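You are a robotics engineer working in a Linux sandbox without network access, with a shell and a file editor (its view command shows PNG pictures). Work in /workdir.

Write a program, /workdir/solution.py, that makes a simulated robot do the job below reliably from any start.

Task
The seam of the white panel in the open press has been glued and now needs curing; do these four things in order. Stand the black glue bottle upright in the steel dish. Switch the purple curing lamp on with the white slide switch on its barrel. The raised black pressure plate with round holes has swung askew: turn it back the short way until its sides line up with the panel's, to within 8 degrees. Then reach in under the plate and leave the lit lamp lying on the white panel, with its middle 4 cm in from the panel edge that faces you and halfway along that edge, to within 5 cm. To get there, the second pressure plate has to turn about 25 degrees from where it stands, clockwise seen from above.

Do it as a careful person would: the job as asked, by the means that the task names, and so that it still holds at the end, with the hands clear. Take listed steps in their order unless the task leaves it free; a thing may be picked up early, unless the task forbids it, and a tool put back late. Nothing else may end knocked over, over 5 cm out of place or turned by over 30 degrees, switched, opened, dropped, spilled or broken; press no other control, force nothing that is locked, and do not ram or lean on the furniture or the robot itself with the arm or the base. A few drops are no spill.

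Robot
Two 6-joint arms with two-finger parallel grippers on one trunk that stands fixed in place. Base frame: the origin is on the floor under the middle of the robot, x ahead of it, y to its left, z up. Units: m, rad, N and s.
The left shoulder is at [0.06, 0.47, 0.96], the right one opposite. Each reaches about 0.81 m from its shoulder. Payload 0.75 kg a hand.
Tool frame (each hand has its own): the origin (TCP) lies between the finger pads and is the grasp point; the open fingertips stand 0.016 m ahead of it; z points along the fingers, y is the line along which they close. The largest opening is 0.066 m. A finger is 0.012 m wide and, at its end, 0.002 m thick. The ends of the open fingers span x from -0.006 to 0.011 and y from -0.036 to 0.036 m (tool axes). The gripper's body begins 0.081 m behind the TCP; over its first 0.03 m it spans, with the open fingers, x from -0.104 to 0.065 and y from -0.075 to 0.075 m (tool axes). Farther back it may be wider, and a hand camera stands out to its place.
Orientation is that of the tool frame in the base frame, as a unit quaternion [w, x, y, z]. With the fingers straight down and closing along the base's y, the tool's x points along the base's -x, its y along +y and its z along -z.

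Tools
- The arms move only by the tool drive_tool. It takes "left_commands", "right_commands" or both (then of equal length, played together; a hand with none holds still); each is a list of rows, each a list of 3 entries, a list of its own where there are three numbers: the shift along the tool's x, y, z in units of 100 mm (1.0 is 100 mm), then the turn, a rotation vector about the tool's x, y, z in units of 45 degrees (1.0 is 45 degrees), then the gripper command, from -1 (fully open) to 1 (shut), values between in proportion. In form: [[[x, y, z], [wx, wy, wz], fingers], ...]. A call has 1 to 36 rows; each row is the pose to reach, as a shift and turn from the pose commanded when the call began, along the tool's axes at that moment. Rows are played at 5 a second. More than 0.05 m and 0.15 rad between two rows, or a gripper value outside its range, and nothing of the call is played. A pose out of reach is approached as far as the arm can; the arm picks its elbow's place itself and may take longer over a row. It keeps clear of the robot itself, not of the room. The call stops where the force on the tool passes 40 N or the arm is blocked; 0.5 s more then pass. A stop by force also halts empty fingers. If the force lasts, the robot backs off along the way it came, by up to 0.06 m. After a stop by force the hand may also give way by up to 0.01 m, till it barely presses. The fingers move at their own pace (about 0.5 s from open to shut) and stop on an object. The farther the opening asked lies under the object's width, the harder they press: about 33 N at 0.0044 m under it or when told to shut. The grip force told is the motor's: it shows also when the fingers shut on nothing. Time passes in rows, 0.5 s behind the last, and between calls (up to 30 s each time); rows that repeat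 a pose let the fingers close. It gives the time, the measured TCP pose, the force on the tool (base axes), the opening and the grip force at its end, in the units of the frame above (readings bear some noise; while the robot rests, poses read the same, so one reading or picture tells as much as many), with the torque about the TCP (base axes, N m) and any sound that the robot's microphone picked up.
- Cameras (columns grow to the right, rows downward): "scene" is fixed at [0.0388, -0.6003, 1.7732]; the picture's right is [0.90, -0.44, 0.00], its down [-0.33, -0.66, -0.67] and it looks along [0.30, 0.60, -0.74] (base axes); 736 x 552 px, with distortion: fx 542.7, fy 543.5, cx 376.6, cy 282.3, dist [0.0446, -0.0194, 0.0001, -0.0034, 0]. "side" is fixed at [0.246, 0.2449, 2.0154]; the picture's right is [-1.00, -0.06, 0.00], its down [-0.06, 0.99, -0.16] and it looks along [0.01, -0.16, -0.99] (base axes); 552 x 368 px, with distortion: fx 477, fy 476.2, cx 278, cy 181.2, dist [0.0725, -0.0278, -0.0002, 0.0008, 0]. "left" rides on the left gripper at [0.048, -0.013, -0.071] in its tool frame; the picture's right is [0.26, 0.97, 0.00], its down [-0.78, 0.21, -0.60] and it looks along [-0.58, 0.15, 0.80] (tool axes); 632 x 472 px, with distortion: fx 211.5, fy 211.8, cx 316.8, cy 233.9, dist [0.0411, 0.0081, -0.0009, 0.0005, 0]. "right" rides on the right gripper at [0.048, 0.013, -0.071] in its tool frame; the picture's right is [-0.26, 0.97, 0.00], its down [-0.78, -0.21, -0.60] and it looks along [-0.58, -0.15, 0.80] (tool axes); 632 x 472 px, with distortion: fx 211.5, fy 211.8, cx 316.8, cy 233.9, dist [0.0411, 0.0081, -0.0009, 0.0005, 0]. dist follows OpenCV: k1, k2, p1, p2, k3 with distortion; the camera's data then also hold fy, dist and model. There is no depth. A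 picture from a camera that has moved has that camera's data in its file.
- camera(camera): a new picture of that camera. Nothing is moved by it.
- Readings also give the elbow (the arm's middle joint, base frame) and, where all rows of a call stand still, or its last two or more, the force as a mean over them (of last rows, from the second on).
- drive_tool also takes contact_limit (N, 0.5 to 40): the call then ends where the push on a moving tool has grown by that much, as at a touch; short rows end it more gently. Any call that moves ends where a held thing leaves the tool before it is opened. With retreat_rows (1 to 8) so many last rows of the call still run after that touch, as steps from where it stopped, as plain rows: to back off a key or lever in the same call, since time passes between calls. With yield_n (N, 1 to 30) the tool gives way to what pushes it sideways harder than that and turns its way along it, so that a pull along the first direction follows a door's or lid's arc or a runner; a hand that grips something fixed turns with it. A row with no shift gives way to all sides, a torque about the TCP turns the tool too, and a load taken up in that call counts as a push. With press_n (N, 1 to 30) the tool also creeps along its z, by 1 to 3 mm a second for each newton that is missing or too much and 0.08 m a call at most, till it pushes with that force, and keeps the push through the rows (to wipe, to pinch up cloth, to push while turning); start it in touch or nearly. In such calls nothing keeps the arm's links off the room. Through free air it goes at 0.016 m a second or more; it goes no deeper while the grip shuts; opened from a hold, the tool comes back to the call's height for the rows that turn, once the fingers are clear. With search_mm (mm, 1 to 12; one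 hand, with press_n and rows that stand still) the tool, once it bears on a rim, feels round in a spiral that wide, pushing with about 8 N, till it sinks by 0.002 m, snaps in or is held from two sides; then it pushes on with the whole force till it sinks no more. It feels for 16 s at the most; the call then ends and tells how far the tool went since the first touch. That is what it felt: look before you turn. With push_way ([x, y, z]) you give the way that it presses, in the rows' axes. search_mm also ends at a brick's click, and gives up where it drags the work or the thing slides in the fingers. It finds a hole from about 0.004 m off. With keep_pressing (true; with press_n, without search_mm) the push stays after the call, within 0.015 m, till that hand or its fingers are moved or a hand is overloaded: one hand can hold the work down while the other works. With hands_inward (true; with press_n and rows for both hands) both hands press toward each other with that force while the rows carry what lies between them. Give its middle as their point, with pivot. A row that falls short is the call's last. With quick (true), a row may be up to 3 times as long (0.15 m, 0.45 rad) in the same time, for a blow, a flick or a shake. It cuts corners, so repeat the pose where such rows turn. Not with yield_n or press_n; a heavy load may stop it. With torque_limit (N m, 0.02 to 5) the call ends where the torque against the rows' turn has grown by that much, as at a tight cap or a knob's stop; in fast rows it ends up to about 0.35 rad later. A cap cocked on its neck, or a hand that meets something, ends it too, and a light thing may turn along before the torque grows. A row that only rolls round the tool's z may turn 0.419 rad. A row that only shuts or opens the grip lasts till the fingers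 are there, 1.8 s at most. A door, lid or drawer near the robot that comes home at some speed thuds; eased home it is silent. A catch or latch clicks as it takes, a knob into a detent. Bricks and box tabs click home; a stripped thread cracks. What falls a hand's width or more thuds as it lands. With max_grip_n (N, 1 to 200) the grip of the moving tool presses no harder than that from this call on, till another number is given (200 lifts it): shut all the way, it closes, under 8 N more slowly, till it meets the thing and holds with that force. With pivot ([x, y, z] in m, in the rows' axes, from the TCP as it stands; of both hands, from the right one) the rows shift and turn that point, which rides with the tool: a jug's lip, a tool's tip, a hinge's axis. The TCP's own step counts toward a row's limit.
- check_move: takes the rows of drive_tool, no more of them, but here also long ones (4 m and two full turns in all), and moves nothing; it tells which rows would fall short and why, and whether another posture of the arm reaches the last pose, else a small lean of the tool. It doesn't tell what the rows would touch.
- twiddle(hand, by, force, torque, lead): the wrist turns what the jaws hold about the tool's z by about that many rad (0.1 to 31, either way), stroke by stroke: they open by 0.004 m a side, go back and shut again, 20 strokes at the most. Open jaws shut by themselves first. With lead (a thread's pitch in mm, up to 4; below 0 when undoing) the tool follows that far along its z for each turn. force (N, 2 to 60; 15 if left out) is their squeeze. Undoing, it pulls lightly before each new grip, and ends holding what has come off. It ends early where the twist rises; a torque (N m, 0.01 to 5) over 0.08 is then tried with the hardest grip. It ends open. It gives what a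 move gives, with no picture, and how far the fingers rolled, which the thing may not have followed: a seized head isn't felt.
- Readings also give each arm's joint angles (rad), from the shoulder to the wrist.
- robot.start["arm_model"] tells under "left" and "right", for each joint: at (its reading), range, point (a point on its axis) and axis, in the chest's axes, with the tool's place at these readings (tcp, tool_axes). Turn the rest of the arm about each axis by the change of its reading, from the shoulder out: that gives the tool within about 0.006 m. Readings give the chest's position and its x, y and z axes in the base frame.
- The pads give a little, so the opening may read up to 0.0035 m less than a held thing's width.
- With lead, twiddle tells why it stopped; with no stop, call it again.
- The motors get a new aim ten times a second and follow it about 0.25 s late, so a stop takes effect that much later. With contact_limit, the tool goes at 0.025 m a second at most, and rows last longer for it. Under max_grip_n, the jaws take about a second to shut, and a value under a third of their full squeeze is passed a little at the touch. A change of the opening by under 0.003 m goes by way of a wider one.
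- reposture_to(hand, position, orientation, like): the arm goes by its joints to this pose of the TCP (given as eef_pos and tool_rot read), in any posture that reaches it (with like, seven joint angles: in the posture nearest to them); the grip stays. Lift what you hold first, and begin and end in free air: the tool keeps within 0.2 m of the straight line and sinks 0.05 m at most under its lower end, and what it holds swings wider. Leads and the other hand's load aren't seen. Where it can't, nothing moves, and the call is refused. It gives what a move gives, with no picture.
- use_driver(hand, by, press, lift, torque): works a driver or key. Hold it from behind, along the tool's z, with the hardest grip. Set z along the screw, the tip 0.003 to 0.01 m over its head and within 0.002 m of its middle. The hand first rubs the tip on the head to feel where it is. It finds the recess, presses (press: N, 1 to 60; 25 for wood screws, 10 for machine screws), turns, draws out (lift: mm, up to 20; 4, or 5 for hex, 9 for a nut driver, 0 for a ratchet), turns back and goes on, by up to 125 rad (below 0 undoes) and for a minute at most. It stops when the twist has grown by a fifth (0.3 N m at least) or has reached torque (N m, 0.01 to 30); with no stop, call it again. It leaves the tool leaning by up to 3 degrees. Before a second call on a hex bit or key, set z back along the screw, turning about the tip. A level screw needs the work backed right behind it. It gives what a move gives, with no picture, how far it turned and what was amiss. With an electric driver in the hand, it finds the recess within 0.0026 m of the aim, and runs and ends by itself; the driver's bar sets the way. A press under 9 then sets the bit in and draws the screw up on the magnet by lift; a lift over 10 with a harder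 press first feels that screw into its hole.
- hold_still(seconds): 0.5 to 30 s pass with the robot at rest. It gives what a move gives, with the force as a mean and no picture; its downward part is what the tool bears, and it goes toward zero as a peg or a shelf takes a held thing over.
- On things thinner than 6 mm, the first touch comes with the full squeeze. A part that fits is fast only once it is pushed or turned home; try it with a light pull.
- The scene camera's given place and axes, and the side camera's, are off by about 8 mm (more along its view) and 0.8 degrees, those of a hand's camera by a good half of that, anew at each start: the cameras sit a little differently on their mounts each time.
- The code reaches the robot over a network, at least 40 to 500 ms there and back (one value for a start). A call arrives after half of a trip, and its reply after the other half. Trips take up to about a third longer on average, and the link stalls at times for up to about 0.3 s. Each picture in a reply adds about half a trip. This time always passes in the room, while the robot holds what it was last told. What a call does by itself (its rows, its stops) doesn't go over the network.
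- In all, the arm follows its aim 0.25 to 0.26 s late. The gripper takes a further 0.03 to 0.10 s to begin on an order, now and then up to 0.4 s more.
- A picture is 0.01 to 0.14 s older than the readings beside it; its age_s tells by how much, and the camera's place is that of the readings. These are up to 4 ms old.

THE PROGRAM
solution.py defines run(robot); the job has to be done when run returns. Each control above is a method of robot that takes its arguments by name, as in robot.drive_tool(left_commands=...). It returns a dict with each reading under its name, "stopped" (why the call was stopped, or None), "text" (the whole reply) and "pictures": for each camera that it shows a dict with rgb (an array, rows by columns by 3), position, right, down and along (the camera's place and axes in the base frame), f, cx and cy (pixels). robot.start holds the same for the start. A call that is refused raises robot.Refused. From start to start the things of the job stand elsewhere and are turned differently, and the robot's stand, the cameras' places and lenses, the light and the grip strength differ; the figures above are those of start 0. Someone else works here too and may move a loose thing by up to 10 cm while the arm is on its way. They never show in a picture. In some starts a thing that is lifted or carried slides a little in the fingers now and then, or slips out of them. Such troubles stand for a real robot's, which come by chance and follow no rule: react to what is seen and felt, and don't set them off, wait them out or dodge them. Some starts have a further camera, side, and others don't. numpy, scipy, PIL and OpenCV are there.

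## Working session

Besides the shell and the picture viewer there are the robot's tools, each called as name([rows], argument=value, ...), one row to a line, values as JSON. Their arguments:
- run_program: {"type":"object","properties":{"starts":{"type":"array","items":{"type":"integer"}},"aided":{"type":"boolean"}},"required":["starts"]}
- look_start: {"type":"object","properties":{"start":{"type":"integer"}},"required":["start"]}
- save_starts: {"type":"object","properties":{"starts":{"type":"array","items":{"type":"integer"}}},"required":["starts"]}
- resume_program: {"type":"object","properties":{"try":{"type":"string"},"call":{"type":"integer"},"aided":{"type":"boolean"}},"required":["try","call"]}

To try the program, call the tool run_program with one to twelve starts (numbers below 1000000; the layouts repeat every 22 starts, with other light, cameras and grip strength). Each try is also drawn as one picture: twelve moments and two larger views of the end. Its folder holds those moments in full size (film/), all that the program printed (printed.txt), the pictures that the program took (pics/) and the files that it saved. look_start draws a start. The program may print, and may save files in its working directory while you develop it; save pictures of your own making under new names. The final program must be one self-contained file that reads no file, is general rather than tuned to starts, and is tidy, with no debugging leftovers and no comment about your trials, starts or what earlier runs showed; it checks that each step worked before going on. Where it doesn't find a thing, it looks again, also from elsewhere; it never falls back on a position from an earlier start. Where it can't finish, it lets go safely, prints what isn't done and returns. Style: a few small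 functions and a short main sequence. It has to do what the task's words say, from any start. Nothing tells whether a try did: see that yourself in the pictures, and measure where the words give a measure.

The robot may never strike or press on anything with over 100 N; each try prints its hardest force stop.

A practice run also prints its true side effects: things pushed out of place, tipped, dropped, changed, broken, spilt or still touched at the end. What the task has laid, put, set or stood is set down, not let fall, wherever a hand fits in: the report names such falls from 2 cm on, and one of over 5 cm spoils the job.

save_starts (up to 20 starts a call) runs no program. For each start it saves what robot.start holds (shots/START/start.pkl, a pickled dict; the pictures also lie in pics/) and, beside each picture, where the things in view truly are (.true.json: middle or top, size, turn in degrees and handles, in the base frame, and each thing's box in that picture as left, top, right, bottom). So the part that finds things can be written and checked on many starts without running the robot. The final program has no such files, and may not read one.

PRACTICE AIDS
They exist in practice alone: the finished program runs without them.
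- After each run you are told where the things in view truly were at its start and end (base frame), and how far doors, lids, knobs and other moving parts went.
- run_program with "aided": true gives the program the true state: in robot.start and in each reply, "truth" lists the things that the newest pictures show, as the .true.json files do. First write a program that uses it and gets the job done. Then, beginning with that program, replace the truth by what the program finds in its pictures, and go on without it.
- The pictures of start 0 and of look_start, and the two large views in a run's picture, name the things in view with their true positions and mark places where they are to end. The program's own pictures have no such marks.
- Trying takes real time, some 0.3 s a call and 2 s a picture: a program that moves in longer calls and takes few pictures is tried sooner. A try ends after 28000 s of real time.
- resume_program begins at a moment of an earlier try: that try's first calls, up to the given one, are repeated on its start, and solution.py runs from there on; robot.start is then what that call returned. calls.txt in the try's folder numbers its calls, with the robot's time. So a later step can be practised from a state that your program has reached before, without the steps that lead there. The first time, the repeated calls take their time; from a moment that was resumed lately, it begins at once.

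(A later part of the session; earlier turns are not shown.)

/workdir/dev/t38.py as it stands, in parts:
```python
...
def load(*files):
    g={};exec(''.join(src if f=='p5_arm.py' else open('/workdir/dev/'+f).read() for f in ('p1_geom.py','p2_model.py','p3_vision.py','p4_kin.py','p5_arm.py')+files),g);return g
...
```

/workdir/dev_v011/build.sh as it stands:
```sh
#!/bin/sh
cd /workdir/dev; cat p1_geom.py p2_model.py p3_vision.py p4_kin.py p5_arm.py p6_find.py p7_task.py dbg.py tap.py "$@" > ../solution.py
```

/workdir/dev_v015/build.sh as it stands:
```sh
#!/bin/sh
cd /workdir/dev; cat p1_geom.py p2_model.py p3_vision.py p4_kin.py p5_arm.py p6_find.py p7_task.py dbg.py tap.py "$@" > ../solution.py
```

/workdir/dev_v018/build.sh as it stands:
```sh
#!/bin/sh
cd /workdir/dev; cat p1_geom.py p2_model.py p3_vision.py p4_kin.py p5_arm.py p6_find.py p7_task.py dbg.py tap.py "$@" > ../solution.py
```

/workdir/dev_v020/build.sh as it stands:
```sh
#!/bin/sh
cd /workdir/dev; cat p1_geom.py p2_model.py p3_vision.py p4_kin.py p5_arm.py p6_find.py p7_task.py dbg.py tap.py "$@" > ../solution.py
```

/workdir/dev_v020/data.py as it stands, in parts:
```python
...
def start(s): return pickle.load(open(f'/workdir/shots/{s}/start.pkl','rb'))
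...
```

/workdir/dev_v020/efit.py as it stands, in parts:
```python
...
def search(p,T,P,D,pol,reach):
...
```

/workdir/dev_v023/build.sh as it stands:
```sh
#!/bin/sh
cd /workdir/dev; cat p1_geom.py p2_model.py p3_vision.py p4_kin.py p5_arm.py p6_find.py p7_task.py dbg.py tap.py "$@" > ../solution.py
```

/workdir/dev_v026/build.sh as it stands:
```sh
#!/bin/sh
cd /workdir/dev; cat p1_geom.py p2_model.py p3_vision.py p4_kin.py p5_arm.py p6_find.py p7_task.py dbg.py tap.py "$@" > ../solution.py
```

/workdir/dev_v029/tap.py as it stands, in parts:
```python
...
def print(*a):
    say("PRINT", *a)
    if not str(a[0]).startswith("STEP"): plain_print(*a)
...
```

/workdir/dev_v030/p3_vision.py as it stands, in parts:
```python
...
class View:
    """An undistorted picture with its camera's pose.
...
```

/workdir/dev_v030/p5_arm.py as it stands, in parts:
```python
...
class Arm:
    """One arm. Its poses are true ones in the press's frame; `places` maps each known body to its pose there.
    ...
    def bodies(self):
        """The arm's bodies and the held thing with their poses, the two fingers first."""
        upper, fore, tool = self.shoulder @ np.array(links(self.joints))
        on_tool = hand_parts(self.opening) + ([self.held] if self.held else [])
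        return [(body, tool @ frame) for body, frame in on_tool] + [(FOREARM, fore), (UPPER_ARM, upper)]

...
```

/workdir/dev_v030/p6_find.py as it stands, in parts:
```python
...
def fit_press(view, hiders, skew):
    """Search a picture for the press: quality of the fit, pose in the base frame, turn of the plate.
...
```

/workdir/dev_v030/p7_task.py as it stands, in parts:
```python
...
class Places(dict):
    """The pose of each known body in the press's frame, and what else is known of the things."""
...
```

```bash
cd /workdir/dev && export OMP_NUM_THREADS=1 OPENBLAS_NUM_THREADS=1 && cat > ns.py <<'E'
# fit of the press from each fixed camera alone, on every saved start
import sys,glob,pickle,re,types,numpy as np
sys.path.insert(0,'/workdir');import final_031 as S
src={}
for f in sorted(glob.glob('/workdir/runs/*/log.pkl')): src[int(re.search(r'start(\d+)',f).group(1))]=f
for f in glob.glob('/workdir/shots/*/start.pkl'): src[int(f.split('/')[-2])]=f
S.Arm.calibrated_mount=lambda s,v:np.eye(4)
for n in sorted(src)[int(sys.argv[1])::2]:
    st=pickle.load(open(src[n],'rb'));st=st[0] if isinstance(st,tuple) else st
    rb=types.SimpleNamespace(start=st);pl=S.Places();arms=[S.Arm(rb,h,pl) for h in('left','right')]
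    hid=arms[0].bodies()+arms[1].bodies()
    a,b=[S.fit_press(S.View(st['pictures'][c]),hid,0.008) for c in('scene','side')]
    print(n,n%22,round(a[0]),round(b[0]),np.round(1000*(a[1]-b[1])[:2,3]).astype(int),round(np.degrees(a[2]),1),round(np.degrees(b[2]),1),flush=True)
E
(timeout 560 python ns.py 0 > s1.txt 2>&1 & timeout 560 python ns.py 1 > s2.txt 2>&1; wait); cat s1.txt s2.txt | wc -l; echo lowest scene quality; cat s1.txt s2.txt | sort -k3,3n | head -16; python - <<'E'
import re
R=[list(map(float,re.findall(r'-?[\d.]+',l))) for f in('s1.txt','s2.txt') for l in open(f)]
R=[r for r in R if len(r)==8]
print('largest disagreement');[print(r) for r in sorted(R,key=lambda r:-(r[4]**2+r[5]**2))[:8]]
E
```

```text
93
lowest scene quality
38 16 49 58 [14  9] 24.1 25.3
82 16 82 76 [  2 -11] 25.2 25.0
16 16 88 58 [3 6] 25.0 24.8
52 8 106 205 [-2  2] 24.8 25.3
59 15 107 208 [-25   0] 24.9 25.4
11 11 109 205 [0 2] 26.4 25.0
71 5 115 206 [0 2] 24.7 25.2
18 18 117 215 [-1 -5] 26.2 24.6
89 1 118 170 [-1  1] 25.2 25.0
63 19 119 114 [0 6] 24.7 25.1
9 9 120 197 [-11 -11] 24.8 25.0
33 11 124 185 [0 1] 26.4 25.1
36 14 124 158 [0 2] 24.7 25.1
40 18 124 206 [-26   3] 25.5 25.0
2 2 126 203 [  0 -11] 24.8 24.8
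99 11 136 193 [ 0 11] 24.7 25.3
largest disagreement
[93.0, 5.0, 162.0, 218.0, -25.0, -10.0, 24.8, 25.0]
[15.0, 15.0, 139.0, 179.0, -25.0, -9.0, 25.3, 25.2]
[40.0, 18.0, 124.0, 206.0, -26.0, 3.0, 25.5, 25.0]
[59.0, 15.0, 107.0, 208.0, -25.0, 0.0, 24.9, 25.4]
[38.0, 16.0, 49.0, 58.0, 14.0, 9.0, 24.1, 25.3]
[73.0, 7.0, 140.0, 126.0, -14.0, 7.0, 24.6, 25.3]
[9.0, 9.0, 120.0, 197.0, -11.0, -11.0, 24.8, 25.0]
[82.0, 16.0, 82.0, 76.0, 2.0, -11.0, 25.2, 25.0]
```

```bash
cd /workdir/dev && cat > noside.py <<'E'

tapped_run = run
def run(robot):
    robot.start["pictures"].pop("side", None)
    assert "side" not in robot.start["pictures"]
    tapped_run(robot)
E
sh build.sh noside.py && tail -8 ../solution.py
```

```text
        pickle.dump((robot.start, LOG), open("log.pkl", "wb"))
        open("say.txt", "w").write("\n".join(e[1] for e in LOG if e[0] == "say"))

tapped_run = run
def run(robot):
    robot.start["pictures"].pop("side", None)
    assert "side" not in robot.start["pictures"]
    tapped_run(robot)
```

run_program(starts=[38,59,40,93,15,9], aided=true)

```text
start 38: the program ran to its end; ended at 467 s after 267 calls; force stops 1, the hardest at 41 N; side effects: none; picture: runs/035_start38/film.png
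truly, at the start (base frame, m): glue bottle middle [0.377, 0.127, 0.861], turned -88.0 degrees; kitting dish middle [0.285, 0.254, 0.821], turned -85.0 degrees; curing lamp switch middle [0.388, -0.038, 0.83], slid to 0.0 (shut 0.0, open 0.008); second pressure plate middle [0.504, -0.007, 1.109], turned to 25.0 degrees (shut 0.0, open 360.0); curing lamp middle [0.386, -0.046, 0.813], turned 72.0 degrees; finished cover panel middle [0.504, -0.007, 0.981], turned 0.0 degrees; second front lifting shoe middle [0.504, -0.147, 0.968], slid to -0.0 (shut 0.0, open 0.022); lid middle [0.377, 0.127, 0.918], turned -88.0 degrees
truly, at the end (base frame, m): glue bottle middle [0.286, 0.249, 0.875], turned -40.0 degrees; kitting dish middle [0.285, 0.254, 0.821], turned -85.0 degrees; curing lamp switch middle [0.428, -0.004, 1.016], slid to 0.008 (shut 0.0, open 0.008); second pressure plate middle [0.504, -0.007, 1.109], turned to 1.5 degrees (shut 0.0, open 360.0); curing lamp middle [0.412, -0.004, 0.999], turned 0.0 degrees; finished cover panel middle [0.504, -0.007, 0.981], turned 0.0 degrees; lid middle [0.286, 0.249, 0.932], turned -40.0 degrees; second front lifting shoe middle [0.504, -0.147, 0.968], slid to -0.0 (shut 0.0, open 0.022); second back lifting shoe middle [0.504, 0.133, 0.968], slid to -0.0 (shut 0.0, open 0.022); second left lifting shoe middle [0.364, -0.007, 0.968], slid to -0.0 (shut 0.0, open 0.022); second press ram middle [0.502, -0.007, 1.217], slid to 0.11 (shut -0.008, open 0.11)
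truly, parts that move: curing lamp switch slides from 0 (shut) to 8 (open) mm: 0 at the start, 0 to 8 on the way, 8 at the end; second pressure plate turns from 0 (shut) to 360 (open) degrees: 25 at the start, 1.5 to 25 on the way, 1.5 at the end; second front lifting shoe slides from 0 (shut) to 22 (open) mm: -0 at the start, -0 to -0 on the way, -0 at the end; second left lifting shoe slides from 0 (shut) to 22 (open) mm: -0 at the start, -0 to -0 on the way, -0 at the end; second press ram slides from -8 (shut) to 110 (open) mm: 110 at the start, 110 to 110 on the way, 110 at the end; second back lifting shoe slides from 0 (shut) to 22 (open) mm: -0 at the start, -0 to -0 on the way, -0 at the end; second turntable turns from 0 (shut) to 360 (open) degrees: 0 at the start, 0 to 0 on the way, 0 at the end
Setback: the right arm was stopped: stopped in row 21 (right hand): the force on the tool passed its limit at 41 N (the readings are from after the stop); the commanded pose is now the measured one.
Setback: the right arm was stopped: stopped in row 4 (right hand): the held thing left the tool; the commanded pose is now the measured one.
Setback: the thing has been moved.

start 59: the program ran to its end; ended at 343 s after 214 calls; force stops 0; side effects: none; picture: runs/035_start59/film.png
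truly, at the start (base frame, m): glue bottle middle [0.247, 0.172, 0.861], turned -144.0 degrees; kitting dish middle [0.416, 0.306, 0.821], turned 103.0 degrees; curing lamp switch middle [0.304, -0.088, 0.83], slid to 0.0 (shut 0.0, open 0.008); second pressure plate middle [0.504, -0.007, 1.109], turned to 25.0 degrees (shut 0.0, open 360.0); curing lamp middle [0.31, -0.093, 0.813], turned 140.0 degrees; finished cover panel middle [0.504, -0.007, 0.981], turned 0.0 degrees; second full-turn button middle [0.532, 0.469, 1.223], slid to -0.0 (shut 0.0, open 0.004); lid middle [0.247, 0.172, 0.918], turned -144.0 degrees; second back lifting shoe middle [0.504, 0.133, 0.968], slid to -0.0 (shut 0.0, open 0.022)
truly, at the end (base frame, m): glue bottle middle [0.421, 0.306, 0.875], turned -84.0 degrees; kitting dish middle [0.416, 0.306, 0.821], turned 103.0 degrees; curing lamp switch middle [0.421, -0.005, 1.016], slid to 0.008 (shut 0.0, open 0.008); second pressure plate middle [0.504, -0.007, 1.109], turned to 2.9 degrees (shut 0.0, open 360.0); curing lamp middle [0.405, -0.005, 0.999], turned 0.0 degrees; finished cover panel middle [0.504, -0.007, 0.981], turned 0.0 degrees; lid middle [0.421, 0.306, 0.932], turned -84.0 degrees; second full-turn button middle [0.532, 0.469, 1.223], slid to -0.0 (shut 0.0, open 0.004); second front lifting shoe middle [0.504, -0.147, 0.968], slid to -0.0 (shut 0.0, open 0.022); second back lifting shoe middle [0.504, 0.133, 0.968], slid to -0.0 (shut 0.0, open 0.022); second left lifting shoe middle [0.364, -0.007, 0.968], slid to -0.0 (shut 0.0, open 0.022); second press ram middle [0.502, -0.007, 1.217], slid to 0.11 (shut -0.008, open 0.11)
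truly, parts that move: curing lamp switch slides from 0 (shut) to 8 (open) mm: 0 at the start, 0 to 8 on the way, 8 at the end; second pressure plate turns from 0 (shut) to 360 (open) degrees: 25 at the start, 2.9 to 25 on the way, 2.9 at the end; second full-turn button slides from 0 (shut) to 4 (open) mm: -0 at the start, -0 to -0 on the way, -0 at the end; second back lifting shoe slides from 0 (shut) to 22 (open) mm: -0 at the start, -0 to -0 on the way, -0 at the end; second left lifting shoe slides from 0 (shut) to 22 (open) mm: -0 at the start, -0 to -0 on the way, -0 at the end; second press ram slides from -8 (shut) to 110 (open) mm: 110 at the start, 110 to 110 on the way, 110 at the end; second front lifting shoe slides from 0 (shut) to 22 (open) mm: -0 at the start, -0 to -0 on the way, -0 at the end; second turntable turns from 0 (shut) to 360 (open) degrees: 0 at the start, 0 to 0 on the way, -0 at the end
Setback: the thing has been moved.
Setback: the right hand has met something.

start 40: the program ran to its end; ended at 393 s after 203 calls; force stops 1, the hardest at 49 N; side effects: none; picture: runs/035_start40/film.png
truly, at the start (base frame, m): glue bottle middle [0.392, 0.061, 0.861], turned 104.0 degrees; kitting dish middle [0.304, 0.269, 0.821], turned 116.0 degrees; curing lamp switch middle [0.32, -0.148, 0.83], slid to 0.0 (shut 0.0, open 0.008); second pressure plate middle [0.504, -0.007, 1.109], turned to 25.0 degrees (shut 0.0, open 360.0); curing lamp middle [0.317, -0.141, 0.813], turned -68.0 degrees; finished cover panel middle [0.504, -0.007, 0.981], turned 0.0 degrees; second full-turn button middle [0.532, 0.469, 1.223], slid to -0.0 (shut 0.0, open 0.004); second speed switch middle [0.54, 0.554, 1.227],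 turned to 90.0 degrees (shut 0.0, open 90.0); second front lifting shoe middle [0.504, -0.147, 0.968], slid to -0.0 (shut 0.0, open 0.022); second back lifting shoe middle [0.504, 0.133, 0.968], slid to -0.0 (shut 0.0, open 0.022)
truly, at the end (base frame, m): glue bottle middle [0.304, 0.264, 0.875], turned -172.0 degrees; kitting dish middle [0.304, 0.269, 0.821], turned 116.0 degrees; curing lamp switch middle [0.422, -0.009, 1.016], slid to 0.008 (shut 0.0, open 0.008); second pressure plate middle [0.504, -0.007, 1.109], turned to 0.1 degrees (shut 0.0, open 360.0); curing lamp middle [0.406, -0.009, 0.999], turned 0.0 degrees; finished cover panel middle [0.504, -0.007, 0.981], turned 0.0 degrees; lid middle [0.304, 0.264, 0.932], turned -172.0 degrees; second full-turn button middle [0.532, 0.469, 1.223], slid to -0.0 (shut 0.0, open 0.004); second speed switch middle [0.54, 0.554, 1.227], turned to 90.0 degrees (shut 0.0, open 90.0); second front lifting shoe middle [0.504, -0.147, 0.968], slid to -0.0 (shut 0.0, open 0.022); second back lifting shoe middle [0.504, 0.133, 0.968], slid to -0.0 (shut 0.0, open 0.022); second left lifting shoe middle [0.364, -0.007, 0.968], slid to -0.0 (shut 0.0, open 0.022); second press ram middle [0.502, -0.007, 1.217], slid to 0.11 (shut -0.008, open 0.11)
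truly, parts that move: curing lamp switch slides from 0 (shut) to 8 (open) mm: 0 at the start, 0 to 8 on the way, 8 at the end; second pressure plate turns from 0 (shut) to 360 (open) degrees: 25 at the start, 0.1 to 25 on the way, 0.1 at the end; second full-turn button slides from 0 (shut) to 4 (open) mm: -0 at the start, -0 to -0 on the way, -0 at the end; second speed switch turns from 0 (shut) to 90 (open) degrees: 90 at the start, 90 to 90 on the way, 90 at the end; second front lifting shoe slides from 0 (shut) to 22 (open) mm: -0 at the start, -0 to -0 on the way, -0 at the end; second back lifting shoe slides from 0 (shut) to 22 (open) mm: -0 at the start, -0 to -0 on the way, -0 at the end; second left lifting shoe slides from 0 (shut) to 22 (open) mm: -0 at the start, -0 to -0 on the way, -0 at the end; second press ram slides from -8 (shut) to 110 (open) mm: 110 at the start, 110 to 110 on the way, 110 at the end
Setback: the right arm was stopped: stopped in row 4 (right hand): the force on the tool passed its limit at 49 N (the readings are from after the stop); the commanded pose is now the measured one.

start 93: the program ran to its end; ended at 396 s after 226 calls; force stops 0; side effects: none; picture: runs/035_start93/film.png
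truly, at the start (base frame, m): glue bottle middle [0.271, 0.14, 0.861], turned 99.0 degrees; kitting dish middle [0.401, 0.392, 0.821], turned -88.0 degrees; curing lamp switch middle [0.356, -0.1, 0.83], slid to 0.0 (shut 0.0, open 0.008); second pressure plate middle [0.504, 0.043, 1.109], turned to 25.0 degrees (shut 0.0, open 360.0); curing lamp middle [0.358, -0.092, 0.813], turned -108.0 degrees; finished cover panel middle [0.504, 0.043, 0.981], turned 0.0 degrees; second full-turn button middle [0.532, 0.519, 1.223], slid to -0.0 (shut 0.0, open 0.004); second speed switch middle [0.54, 0.604, 1.227], turned to 90.0 degrees (shut 0.0, open 90.0); lid middle [0.271, 0.14, 0.918], turned 99.0 degrees
truly, at the end (base frame, m): glue bottle middle [0.394, 0.387, 0.875], turned -174.0 degrees; kitting dish middle [0.401, 0.392, 0.821], turned -88.0 degrees; curing lamp switch middle [0.422, 0.044, 1.016], slid to 0.008 (shut 0.0, open 0.008); second pressure plate middle [0.504, 0.043, 1.109], turned to 0.4 degrees (shut 0.0, open 360.0); curing lamp middle [0.406, 0.043, 0.999], turned 1.0 degrees; finished cover panel middle [0.504, 0.043, 0.981], turned 0.0 degrees; lid middle [0.394, 0.387, 0.932], turned -174.0 degrees; second full-turn button middle [0.532, 0.519, 1.223], slid to -0.0 (shut 0.0, open 0.004); second back lifting shoe middle [0.504, 0.183, 0.968], slid to -0.0 (shut 0.0, open 0.022); second speed switch middle [0.54, 0.604, 1.227], turned to 90.0 degrees (shut 0.0, open 90.0); second left lifting shoe middle [0.364, 0.043, 0.968], slid to -0.0 (shut 0.0, open 0.022); second press ram middle [0.502, 0.043, 1.217], slid to 0.11 (shut -0.008, open 0.11); second front lifting shoe middle [0.504, -0.097, 0.968], slid to -0.0 (shut 0.0, open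 0.022); second turntable middle [0.504, 0.043, 0.944], turned to -0.0 degrees (shut 0.0, open 360.0)
truly, parts that move: curing lamp switch slides from 0 (shut) to 8 (open) mm: 0 at the start, 0 to 8 on the way, 8 at the end; second pressure plate turns from 0 (shut) to 360 (open) degrees: 25 at the start, 0.4 to 25 on the way, 0.4 at the end; second full-turn button slides from 0 (shut) to 4 (open) mm: -0 at the start, -0 to -0 on the way, -0 at the end; second speed switch turns from 0 (shut) to 90 (open) degrees: 90 at the start, 90 to 90 on the way, 90 at the end; second left lifting shoe slides from 0 (shut) to 22 (open) mm: -0 at the start, -0 to -0 on the way, -0 at the end; second press ram slides from -8 (shut) to 110 (open) mm: 110 at the start, 110 to 110 on the way, 110 at the end; second turntable turns from 0 (shut) to 360 (open) degrees: 0 at the start, 0 to 0 on the way, -0 at the end; second back lifting shoe slides from 0 (shut) to 22 (open) mm: -0 at the start, -0 to -0 on the way, -0 at the end
Setback: the thing has been moved.
Setback: the thing has slipped from its grip.

start 15: the program ran to its end; ended at 354 s after 204 calls; force stops 0; side effects: none; picture: runs/035_start15/film.png
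truly, at the start (base frame, m): glue bottle middle [0.247, 0.172, 0.861], turned -144.0 degrees; kitting dish middle [0.416, 0.306, 0.821], turned 103.0 degrees; curing lamp switch middle [0.304, -0.088, 0.83], slid to 0.0 (shut 0.0, open 0.008); second pressure plate middle [0.504, -0.007, 1.109], turned to 25.0 degrees (shut 0.0, open 360.0); curing lamp middle [0.31, -0.093, 0.813], turned 140.0 degrees; finished cover panel middle [0.504, -0.007, 0.981], turned 0.0 degrees; lid middle [0.247, 0.172, 0.918], turned -144.0 degrees; second front lifting shoe middle [0.504, -0.147, 0.968], slid to -0.0 (shut 0.0, open 0.022); second back lifting shoe middle [0.504, 0.133, 0.968], slid to -0.0 (shut 0.0, open 0.022)
truly, at the end (base frame, m): glue bottle middle [0.419, 0.305, 0.875], turned -84.0 degrees; kitting dish middle [0.416, 0.306, 0.821], turned 103.0 degrees; curing lamp switch middle [0.419, -0.006, 1.016], slid to 0.008 (shut 0.0, open 0.008); second pressure plate middle [0.504, -0.007, 1.109], turned to -0.0 degrees (shut 0.0, open 360.0); curing lamp middle [0.403, -0.006, 0.999], turned 0.0 degrees; finished cover panel middle [0.504, -0.007, 0.981], turned 0.0 degrees; lid middle [0.419, 0.305, 0.932], turned -84.0 degrees; second front lifting shoe middle [0.504, -0.147, 0.968], slid to -0.0 (shut 0.0, open 0.022); second back lifting shoe middle [0.504, 0.133, 0.968], slid to -0.0 (shut 0.0, open 0.022); second left lifting shoe middle [0.364, -0.007, 0.968], slid to -0.0 (shut 0.0, open 0.022); second press ram middle [0.502, -0.007, 1.217], slid to 0.11 (shut -0.008, open 0.11)
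truly, parts that move: curing lamp switch slides from 0 (shut) to 8 (open) mm: 0 at the start, 0 to 8 on the way, 8 at the end; second pressure plate turns from 0 (shut) to 360 (open) degrees: 25 at the start, -0 to 25 on the way, -0 at the end; second front lifting shoe slides from 0 (shut) to 22 (open) mm: -0 at the start, -0 to -0 on the way, -0 at the end; second back lifting shoe slides from 0 (shut) to 22 (open) mm: -0 at the start, -0 to -0 on the way, -0 at the end; second left lifting shoe slides from 0 (shut) to 22 (open) mm: -0 at the start, -0 to -0 on the way, -0 at the end; second press ram slides from -8 (shut) to 110 (open) mm: 110 at the start, 110 to 110 on the way, 110 at the end; second turntable turns from 0 (shut) to 360 (open) degrees: 0 at the start, 0 to 0 on the way, 0 at the end; second right lifting shoe slides from 0 (shut) to 22 (open) mm: -0 at the start, -0 to -0 on the way, -0 at the end

start 9: the program ran to its end; ended at 357 s after 193 calls; force stops 0; side effects: none; picture: runs/035_start9/film.png
truly, at the start (base frame, m): glue bottle middle [0.25, 0.035, 0.861], turned 86.0 degrees; kitting dish middle [0.354, 0.173, 0.821], turned -103.0 degrees; curing lamp switch middle [0.332, -0.181, 0.83], slid to 0.0 (shut 0.0, open 0.008); second pressure plate middle [0.504, -0.207, 1.109], turned to 25.0 degrees (shut 0.0, open 360.0); curing lamp middle [0.324, -0.18, 0.813], turned -6.0 degrees; finished cover panel middle [0.504, -0.207, 0.981], turned 0.0 degrees; second zero button middle [0.532, 0.439, 1.223], slid to -0.0 (shut 0.0, open 0.004); second speed switch middle [0.54, 0.354, 1.227], turned to 90.0 degrees (shut 0.0, open 90.0); second front lifting shoe middle [0.504, -0.347, 0.968], slid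 to -0.0 (shut 0.0, open 0.022); second full-turn button middle [0.532, 0.269, 1.223], slid to -0.0 (shut 0.0, open 0.004); second left lifting shoe middle [0.364, -0.207, 0.968], slid to -0.0 (shut 0.0, open 0.022); second press ram middle [0.502, -0.207, 1.217], slid to 0.11 (shut -0.008, open 0.11); second turntable middle [0.504, -0.207, 0.944], turned to 0.0 degrees (shut 0.0, open 360.0)
truly, at the end (base frame, m): glue bottle middle [0.358, 0.174, 0.875], turned 122.0 degrees; kitting dish middle [0.354, 0.173, 0.821], turned -103.0 degrees; curing lamp switch middle [0.426, -0.205, 1.016], slid to 0.008 (shut 0.0, open 0.008); second pressure plate middle [0.504, -0.207, 1.109], turned to -1.2 degrees (shut 0.0, open 360.0); curing lamp middle [0.41, -0.206, 0.999], turned 1.0 degrees; finished cover panel middle [0.504, -0.207, 0.981], turned 0.0 degrees; second left lifting shoe middle [0.364, -0.207, 0.968], slid to -0.0 (shut 0.0, open 0.022); second speed switch middle [0.54, 0.354, 1.227], turned to 90.0 degrees (shut 0.0, open 90.0); second press ram middle [0.502, -0.207, 1.217], slid to 0.11 (shut -0.008, open 0.11); second full-turn button middle [0.532, 0.269, 1.223], slid to -0.0 (shut 0.0, open 0.004); second zero button middle [0.532, 0.439, 1.223], slid to -0.0 (shut 0.0, open 0.004); second front lifting shoe middle [0.504, -0.347, 0.968], slid to -0.0 (shut 0.0, open 0.022); lid middle [0.358, 0.174, 0.932], turned 122.0 degrees; second turntable middle [0.504, -0.207, 0.944], turned to -0.0 degrees (shut 0.0, open 360.0); second back lifting shoe middle [0.504, -0.067, 0.968], slid to -0.0 (shut 0.0, open 0.022)
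truly, parts that move: curing lamp switch slides from 0 (shut) to 8 (open) mm: 0 at the start, 0 to 8 on the way, 8 at the end; second pressure plate turns from 0 (shut) to 360 (open) degrees: 25 at the start, -1.2 to 25 on the way, -1.2 at the end; second zero button slides from 0 (shut) to 4 (open) mm: -0 at the start, -0 to -0 on the way, -0 at the end; second speed switch turns from 0 (shut) to 90 (open) degrees: 90 at the start, 90 to 90 on the way, 90 at the end; second front lifting shoe slides from 0 (shut) to 22 (open) mm: -0 at the start, -0 to -0 on the way, -0 at the end; second full-turn button slides from 0 (shut) to 4 (open) mm: -0 at the start, -0 to -0 on the way, -0 at the end; second left lifting shoe slides from 0 (shut) to 22 (open) mm: -0 at the start, -0 to -0 on the way, -0 at the end; second press ram slides from -8 (shut) to 110 (open) mm: 110 at the start, 110 to 110 on the way, 110 at the end
```

```bash
cd /workdir && cp final_031.py solution.py && R=$(ls runs | tail -1 | cut -c1-3) && echo $R && for d in runs/${R}_*; do echo $d side pictures taken: $(ls $d/pics | grep -v '^000' | grep -c side) $(grep '^press' $d/say.txt); done; cd dev && python ev.py $R
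```

```text
035
runs/035_start15 side pictures taken: 0 press 140.79 [0.48, -0.02] 25.26
runs/035_start38 side pictures taken: 0 press 47.93 [0.5, 0.01] 24.07
runs/035_start40 side pictures taken: 0 press 122.07 [0.48, -0.0] 25.54
runs/035_start59 side pictures taken: 0 press 104.33 [0.48, -0.01] 24.95
runs/035_start9 side pictures taken: 0 press 118.81 [0.49, -0.22] 24.79
runs/035_start93 side pictures taken: 0 press 161.87 [0.48, 0.03] 24.81
035_start15 35 F24 dn1.3/14 sw0.06 dn-0.2/18 sw0.93 sw0.93 dn1.4/14 dn-3.7/11 | big 
035_start38 49 F35 dn1.3/13 dn1.9/13 25:lamp[50, 13, 4] sw0.1 dn2./23 sw0.9 sw0.9 dn3.6/9 dn1.5/13 | big 9:16.7/88/0.63
035_start40 39 F26 dn0.4/14 13:dish[2, 16, 0] sw0.12 dn-1.7/21 sw0.99 sw0.99 dn-0./14 dn-0.1/11 | big 9:10.9/91/0.86 14:11.6/188/0.78 20:10.0/222/0.84
035_start59 37 F36 dn5.5/12 13:lamp[15, 57, 1] 14:lamp[7, 32, -1] sw0.1 dn-0.1/19 sw0.87 sw0.87 dn0.2/17 dn-1.6/14 | big 8:9.5/80/0.61
035_start9 35 F28 dn2./12 dn-2.1/23 sw0.17 dn-0.8/28 sw0.92 sw0.92 dn-0.2/12 | big 
035_start93 46 F30 9:dish[-4, -18, 0] dn0.1/12 11:dish[12, 22, 0] dn3.8/17 sw0.14 dn0.1/27 sw0.92 sw0.92 25:lamp[-38, -39, 0] dn-0.1/14 dn0.3/12 | big 9:12.4/142/0.73 12:13.3/190/0.75
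```

```bash
cd /workdir && for n in 38 40 59; do echo "=== $n"; L=$(grep -nE "PRINT Setback: the right (arm was stopped: .*force|hand has met)" runs/035_start$n/say.txt | head -1 | cut -d: -f1); S=$((L-42)); sed -n "${S},$((L+3))p" runs/035_start$n/say.txt | grep -vE "^(left_|chest|plate |right_(moment|grip|tool_rot))" | cut -c1-190; done; cat dev/dbg.py
```

```text
=== 38
route 0.029 3
settle 1 3.0 [ 3. 11.  4.  2.  4.  4.]
down [ 1.  -0.5  1.3] 13
look 10 l [-0.222  0.254  0.877] [48. 26. -1.] d 0.2 0.1 36 0.9
hand [108.3, 108.5] [-0.1, -0.1, 0.1, 0.1, 0.5, 0.2]
    lamp []
    dish 0.6 [-0.22, 0.27] 0.32
  seen dish [-0.218  0.266  0.8  ] 0.0 1.0
    plate 0 24.8
look 11 l [-0.284  0.205  0.98 ] [40. 50.  0.] d 1.0 0.2 99 0.71
    lamp []
    dish 0.89 [-0.22, 0.26] 0.54
  seen dish [-0.218  0.264  0.8  ] 0.0 1.0
    bottle 1 [109]
  seen bottle [-0.22   0.257  0.816] 0.0 1.0
    plate 0 24.8
PRINT STEP switching the lamp on
look 12 r [-0.194 -0.173  0.973] [59. 51.  0.] d 5.4 0.6 175 0.78
    lamp [88, 5]
  seen lamp [-0.12  -0.037  0.799] 71.5 1.0
    dish 0.7 [-0.22, 0.25] 0.44
  seen dish [-0.218  0.254  0.8  ] 0.0 1.0
    bottle 1 []
    plate 47 27.6
  seen plate [0. 0. 0.] 27.6 1.0
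roll 0 0 nan
plan left -1000 [-0.119 -0.033  0.849] [72. 50.  0.] to [-0.12  -0.037  0.799] 72
route 0.029 4
plan right -3 [-0.14  -0.096  0.818] [ 57.  46. 180.] to [-0.21 -0.25  0.8 ] 80
route 0.029 3
STOPPED t: 130.2
right_eef_pos: [0.3048, -0.1148, 0.8825]
right_
PRINT Setback: the right arm was stopped: stopped in row 21 (right hand): the force on the tool passed its limit at 41 N (the readings are from after the stop); the commanded pose is now the
look 13 r [-0.198 -0.172  0.981] [60. 50.  0.] d 0.8 0.2 180 0.81
    lamp [88, 5]
  seen lamp [-0.121 -0.037  0.799] 71.5 1.0
=== 40
    dish 0.38 [0.13, 0.12] 0.17
    bottle 1 []
    plate 60 0.3
  seen plate [0. 0. 0.] 0.3 1.0
PRINT STEP laying the lamp on the panel
look 21 r [-0.234 -0.231  1.016] [57. 66. -3.] d 4.0 1.3 189 0.77
    lamp [110]
  seen lamp [-0.182 -0.143  0.801] -67.6 1.0
    dish 0.41 [-0.04, 0.0] 0.19
    bottle 1 []
    plate 31 1.6
roll 0 0 0.89
route 0.029 3
plan right 4 [-0.179 -0.153  0.822] [112.  62.  -0.] to [-0.21 -0.25  0.8 ] -80
route 0.029 3
look 22 r [-0.19  -0.198  0.926] [99. 66.  5.] d 3.3 1.0 76 0.63
    lamp [120, 58]
  seen lamp [-0.183 -0.142  0.799] -68.4 1.0
    dish 0.53 [-0.2, 0.27] 0.74
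    bottle 1 [36]
    plate 0 0.3
roll 0 0 0.92
look 23 r [-0.17  -0.172  0.861] [112.  62.   0.] d 0.3 0.1 36 0.52
    lamp [122, 57]
  seen lamp [-0.183 -0.142  0.801] -68.6 1.0
    dish 0.46 [-0.2, 0.26] 0.54
    bottle 1 [36]
    plate 0 0.3
roll 0 -9 0.86
settle 0 6.9 [ 2. 11.  6.  3.  3.  3.]
STOPPED t: 280.6
right_eef_pos: [0.3398, -0.1619, 0.8436]
ri
PRINT Setback: the right arm was stopped: stopped in row 4 (right hand): the force on the tool passed its limit at 49 N (the readings are from after the stop); the commanded pose is now the 
route 0.029 3
look 24 r [-0.163 -0.295  0.982] [100.  50.   1.] d 1.3 0.2 146 0.7
    lamp [70, 19]
=== 59
  seen dish [-0.09  0.31  0.8 ] 0.0 1.0
    bottle 1 []
    plate 20 3.5
roll 0 0 0.92
route 0.02 5
plan right -3 [-0.187  0.016  0.818] [-34.  40.   0.] to [-0.21 -0.25  0.8 ] 100
route 0.029 5
look 22 r [-0.217 -0.023  1.078] [-24.  53. -11.] d 2.1 0.7 190 0.88
    lamp [22, 3]
    lamp []
    lamp []
    dish 0.38 [-0.02, -0.23] 0.19
    bottle 1 []
    plate 27 2.0
route 0.029 3
look 23 r [-0.215  0.035  0.845] [-34.  40.   0.] d 2.8 0.4 88 0.77
    lamp [45]
  seen lamp [-0.181  0.009  0.801] 145.7 1.0
    dish 0.44 [-0.03, -0.13] 0.22
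    bottle 1 []
    plate 2 3.2
roll 0 -9 0.83
settle 2 0.7 [ 3. 18.  8.  4.  4.  4.]
settle 1 0.7 [ 3. 18.  8.  4.  4.  6.]
grip 0.0254
look 24 r [-0.189  0.012  0.823] [-35.  40.  -1.] d 0.9 0.2 38 0.95
hand [-20.3, -9.7] [-1.3, -1.0, -2.3, 1.5, -3.0, 1.1]
    dish 0.24 [-0.11, 0.04] 0.09
    bottle 1 []
    plate 0 2.9
route 0.02 4
look 25 r [-0.206 -0.101  0.841] [-49.  41.   1.] d 0.0 0.0 4 0.7
hand [-38.4, -79.8] [-8.7, 0.1, 1.0, 0.8, 2.1, 0.5]
    dish 0.17 [-0.07, -0.07] 0.18
    bottle 1 []
    plate 0 2.9
route 0.029 3
look 26 r [-0.209 -0.237  0.842] [-78.  41.   2.] d 0.0 0.0 12 0.92
hand [-40.2, -49.7] [-7.3, 0.2, -1.6, 0.2, 1.6, 0.4]
    dish 0.21 [-0.07, -0.25] 0.11
    bottle 1 []
    plate 0 2.9
PRINT Setback: the right hand has met something.
look 27 r [-0.21  -0.24   0.842] [-79.  40.   1.] d 0.0 0.0 13 0.93
hand [-42.3, -49.1] [-7.4, 0.3, -1.6, 0.3, 1.9, 0.4]
    dish 0.22 [-0.07, -0.25] 0.11

import pickle, warnings
warnings.filterwarnings("ignore", "Gimbal")
LOG = []
NAMES = {LAMP: "lamp", BOTTLE: "bottle", DISH: "dish", PLATE: "plate"}
def say(*a):
    LOG.append(("say", " ".join(map(str, a))))
def ypr(T):
    return Rotation.from_matrix(T[:3, :3] @ TOOL_AXES[:3, :3].T).as_euler("ZYX", degrees=True).round()
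def debug(kind, *a):
    if kind == "look":
        arm, view, before, found, share = a
        d = pose_vector(inv(before) @ arm.tool())
        LOG.append(("view", arm.name, view.pose, view.hiders and [(0, f) for _, f in view.hiders], {NAMES.get(b, "press" if b is PRESS else "stand"): f for b, f in arm.places.items()}, arm.held and (NAMES[arm.held[0]], arm.tool() @ arm.held[1]), arm.tool()))
        say("look", sum(e[0] == "view" for e in LOG) - 1, arm.name[0], arm.tool()[:3, 3].round(3), ypr(arm.tool()), "d", round(np.linalg.norm(d[:3]) * 1000, 1), round(np.linalg.norm(d[3:]) * 57.3, 1), round(found), round(share, 2))
    elif kind == "settle":
        say("settle", a[2], round(a[0].miss(a[1]) * 1000, 1), (a[0].friction * 1000).round())
    elif kind == "route":
        if len(a[2]) > 2: say("route", a[1], len(a[2]))
    elif kind == "plan":
        say("plan", a[0].name, round(a[1] * 1000), a[2][:3, 3].round(3), ypr(a[2]), "to", a[3][:3, 3].round(3), round(np.degrees(yaw_of(a[3]))))
    elif kind == "seen":
        b, f, places = a
        say("  seen", NAMES[b], f[:3, 3].round(3), round(np.degrees(yaw_of(f)), 1), round(f[2, 2], 2))
    elif kind == "down":
        say("down", ((a[0].tool()[:3, 3] - a[1]) * 1000).round(1), round(a[2] * 1000))
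    elif kind == "push":
        say("push", ((a[0].tool() - a[1])[:3, 3] * 1000).round(1))
    elif kind == "step":
        say("PRINT STEP", a[0])
    elif kind == "grip":
        say("grip", a[0].opening)
    elif kind == "plate":
        say("    plate", round(a[0]), round(np.degrees(yaw_of(a[1])), 1))
    elif kind in ("bottle", "lamp", "dish"):
        say("    " + kind, *[np.round(v, 2).tolist() for v in a])
    else:
        say(kind, *[np.round(v, 1 if kind == "hand" else 2).tolist() for v in a])
class Tap:
    def __init__(self, robot):
        self.robot, self.start, self.truth = robot, robot.start, robot.start.get("truth")
        self.Refused = robot.Refused
    def __getattr__(self, name):
        def call(**k):
            r = getattr(self.robot, name)(**k)
            LOG.append((name, k, r))
            if r.get("truth"): self.truth = r["truth"]
            if r.get("stopped"): say("STOPPED", r["text"][:400])
            return r
        return call
def named(things):
    o = {}
    for t in things:
        for k, n in dict(bottle='glue bottle', dish='dish', lamp='curing lamp', plate='pressure plate', panel='cover panel', switch='lamp switch').items():
            if t['name'].endswith(n): o[k] = t
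    return o
def true_places(things):
    tr = named(things); base = inv(flat_pose(*tr['panel']['centre'][:2]))
    places = {PRESS: np.eye(4), STAND: base, PLATE: flat_pose(0, 0, 0, np.radians(tr['plate']['now']))}
    for k, b in (('bottle', BOTTLE), ('dish', DISH), ('lamp', LAMP)):
        if k in tr: places[b] = base @ flat_pose(*tr[k]['centre'][:2], .8, np.radians(tr[k]['yaw']))
    return places
```

```bash
cd /workdir/dev && export OMP_NUM_THREADS=1 OPENBLAS_NUM_THREADS=1 && cat rl.py rp.py | head -80; python - <<'E'
import pickle,numpy as np
for n in (38,40):
    st,L=pickle.load(open(f'/workdir/runs/035_start{n}/log.pkl','rb'))
    D=[e for e in L if e[0]=='drive_tool']
    k=[i for i,e in enumerate(D) if e[2]['stopped']][0]
    for e in D[k-3:k+2]:
        r=e[2];print(n,r['t'],len(list(e[1].values())[0]),r['right_eef_pos'],r['right_contact_force'],r['right_moment'],r['right_joint angles'],r['right_elbow'])
E
```

```text
# replay the hand looks of logged runs through the current code
from mock import *
import pickle,types
g=load('p6_find.py','p7_task.py','dbg.py');globals().update(g)
BODY=dict(press=PRESS,stand=STAND,plate=PLATE,lamp=LAMP,bottle=BOTTLE,dish=DISH)
RUNS=['009_start0','009_start19']+[f'010_start{k}' for k in range(1,7)]
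def replay(run,fn):
    st,L=pickle.load(open(f'/workdir/runs/{run}/log.pkl','rb'))
    rb=types.SimpleNamespace(start=st);first=[e for e in L if e[0]=='view'][0]
    places=Places();arms={n:Arm(rb,n,places) for n in('left','right')}
    arms['left'].other,arms['right'].other=arms['right'],arms['left'];places[STAND]=first[4]['stand'];i=0
    for e in L:
        if e[0]=='drive_tool':
            a=arms['left' if 'left_commands' in e[1] else 'right'];q=a.reading;t=a.tool();a.read(e[2])
            a.spread=a.spread+.02*min(max(np.linalg.norm((a.tool()-t)[:3,3]),.3*abs(a.reading-q).max()),1)*DRIFT_SPREAD
        elif e[0]=='camera': rb.camera=lambda camera,r=e[2]:r
        elif e[0]=='view':
            a=arms[e[1]];places.clear();places.update({BODY[k]:f for k,f in e[4].items()})
            a.held=e[5] and (BODY[e[5][0]],inv(e[6])@e[5][1]);fn(i,a,e);i+=1
def stats(run):
    R=[]
    def fn(i,a,e):
        got=[];g['debug']=lambda k,*x:got.append(x) if k=='look' else 0
        v=a.look();_,_,before,found,share=got[-1];d=pose_vector(inv(before)@a.tool());o=pose_vector(inv(e[6])@a.tool())
        R.append((i,found,share,np.linalg.norm(d[:3])*1e3,np.linalg.norm(d[3:])*57,np.linalg.norm(o[:3])*1e3))
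    replay(run,fn);return np.array(R)
if __name__=='__main__':
    A=[]
    for run in sys.argv[1:] or RUNS:
        R=stats(run);A.append(R)
        print(run,' '.join(f'{r[0]:.0f}:{r[1]:.0f}/{r[2]*100:.0f}/{r[3]:.0f}/{r[5]:.0f}' for r in R if r[2]<.6 or r[3]==0 or r[5]>5 or (r[3]>6 and r[1]<150)),flush=True)
    A=np.vstack(A);print(len(A),'share pct',np.percentile(A[:,2],[5,25,50,75]).round(2),'rejected',(A[:,3]==0).sum(),'median d',np.median(A[A[:,3]>0,3]).round(2))
# rp.py RUN i j k ... : overlay of the program's belief on its hand views
from mock import *
import pickle
from mont import mont
g=load('p6_find.py','dbg.py');globals().update(g)
BODY=dict(press=PRESS,stand=STAND,plate=PLATE,lamp=LAMP,bottle=BOTTLE,dish=DISH)
def views(run):
    st,L=pickle.load(open(f'/workdir/runs/{run}/log.pkl','rb'));V=[]
    for e in L:
        if e[0]=='camera': pic=e[2]['pictures'][e[1]['camera']]
        elif e[0]=='view':
            v=View(pic);v.name=e[1];v.pose=e[2];v.places={BODY[k]:f for k,f in e[4].items()};v.held=e[5] and (BODY[e[5][0]],e[5][1]);v.tool=e[6]
            v.hiders=list(zip([FINGER,OTHER_FINGER,FINGER,OTHER_FINGER,PALM,LENS,FOREARM,UPPER_ARM],[f for _,f in e[3]]));V.append(v)
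    return V
def wire(v,scene,sc=2,gam=.55):
    im=cv2.resize((255*np.clip(v.rgb/1.1,0,1)**gam).astype(np.uint8),None,fx=sc,fy=sc,interpolation=cv2.INTER_CUBIC)
    for b,f in scene:
        P=apply(inv(v.pose)@f,b.points);k=P[:,2]>.02
        if b is PRESS: k&=~np.isnan(b.shades[b.part])
        for u,i in zip((v.pixels(P[k])+.5)*sc-.5,b.part[k]):
            if abs(u).max()<5000: cv2.circle(im,(int(u[0]),int(u[1])),1,[(255,0,0),(0,255,0),(0,160,255),(255,255,0),(255,0,255)][i%5],-1)
    return im
if __name__=='__main__':
    V=views(sys.argv[1]);I=[int(a) for a in sys.argv[2:]]
    mont([wire(V[i],list(V[i].places.items())+V[i].hiders[:2]+([V[i].held] if V[i].held else [])) for i in I],'/workdir/m0.png',2 if len(I)<=4 else 3,800 if len(I)<=4 else 600,1)
38 115.2 19 [0.311, -0.1816, 0.9678] [2.9, 1.5, 7.1] [-0.26, 0.19, 0.09] [0.773, -0.19, 0.0, 2.231, 0.314, 0.522, -0.469] [0.0609, -0.469, 1.2661]
38 119.6 4 [0.3108, -0.1816, 0.9666] [2.0, 0.4, 7.1] [-0.3, 0.25, 0.14] [0.775, -0.19, 0.0, 2.234, 0.318, 0.515, -0.469] [0.0609, -0.469, 1.2661]
38 125.2 24 [0.3056, -0.1293, 0.8956] [3.4, 0.1, 4.4] [0.0, 0.13, 0.35] [0.784, 0.084, 0.0, 2.26, 1.208, 0.372, 0.002] [0.1201, -0.41, 1.2542]
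38 130.2 21 [0.3048, -0.1148, 0.8825] [-2.4, -4.3, 1.3] [0.79, -0.55, -0.38] [0.819, 0.143, 0.0, 2.272, 1.574, 0.326, 0.115] [0.13, -0.3961, 1.2481]
38 132.6 9 [0.2943, -0.1448, 0.9051] [7.5, 11.0, -5.6] [-0.02, -0.21, -0.29] [0.777, 0.005, 0.0, 2.339, 1.272, 0.363, 0.398] [0.104, -0.427, 1.2598]
40 276.1 15 [0.3431, -0.1771, 0.8718] [-11.5, -6.3, 2.3] [-0.09, 0.26, 0.23] [0.536, 0.284, 0.0, 1.979, 0.747, 0.908, -1.806] [0.1818, -0.398, 1.2309]
40 278.0 3 [0.342, -0.1683, 0.8574] [2.8, -4.2, 11.3] [0.91, -0.12, 0.14] [0.56, 0.316, 0.0, 1.995, 0.787, 0.841, -1.836] [0.1871, -0.39, 1.2269]
40 279.0 2 [0.3417, -0.1684, 0.8575] [4.1, -3.7, 1.6] [0.98, -0.55, -0.26] [0.56, 0.314, 0.0, 1.995, 0.787, 0.841, -1.833] [0.1869, -0.391, 1.227]
40 280.6 4 [0.3398, -0.1619, 0.8436] [-0.7, 0.6, 2.3] [-0.03, 0.01, 0.02] [0.597, 0.342, 0.0, 1.995, 0.763, 0.784, -1.857] [0.1902, -0.3819, 1.2231]
40 282.0 4 [0.3493, -0.1824, 0.8861] [-1.9, -0.3, -11.0] [0.03, -0.24, -0.21] [0.517, 0.244, 0.0, 1.99, 0.75, 0.906, -1.827] [0.173, -0.4062, 1.237]
```

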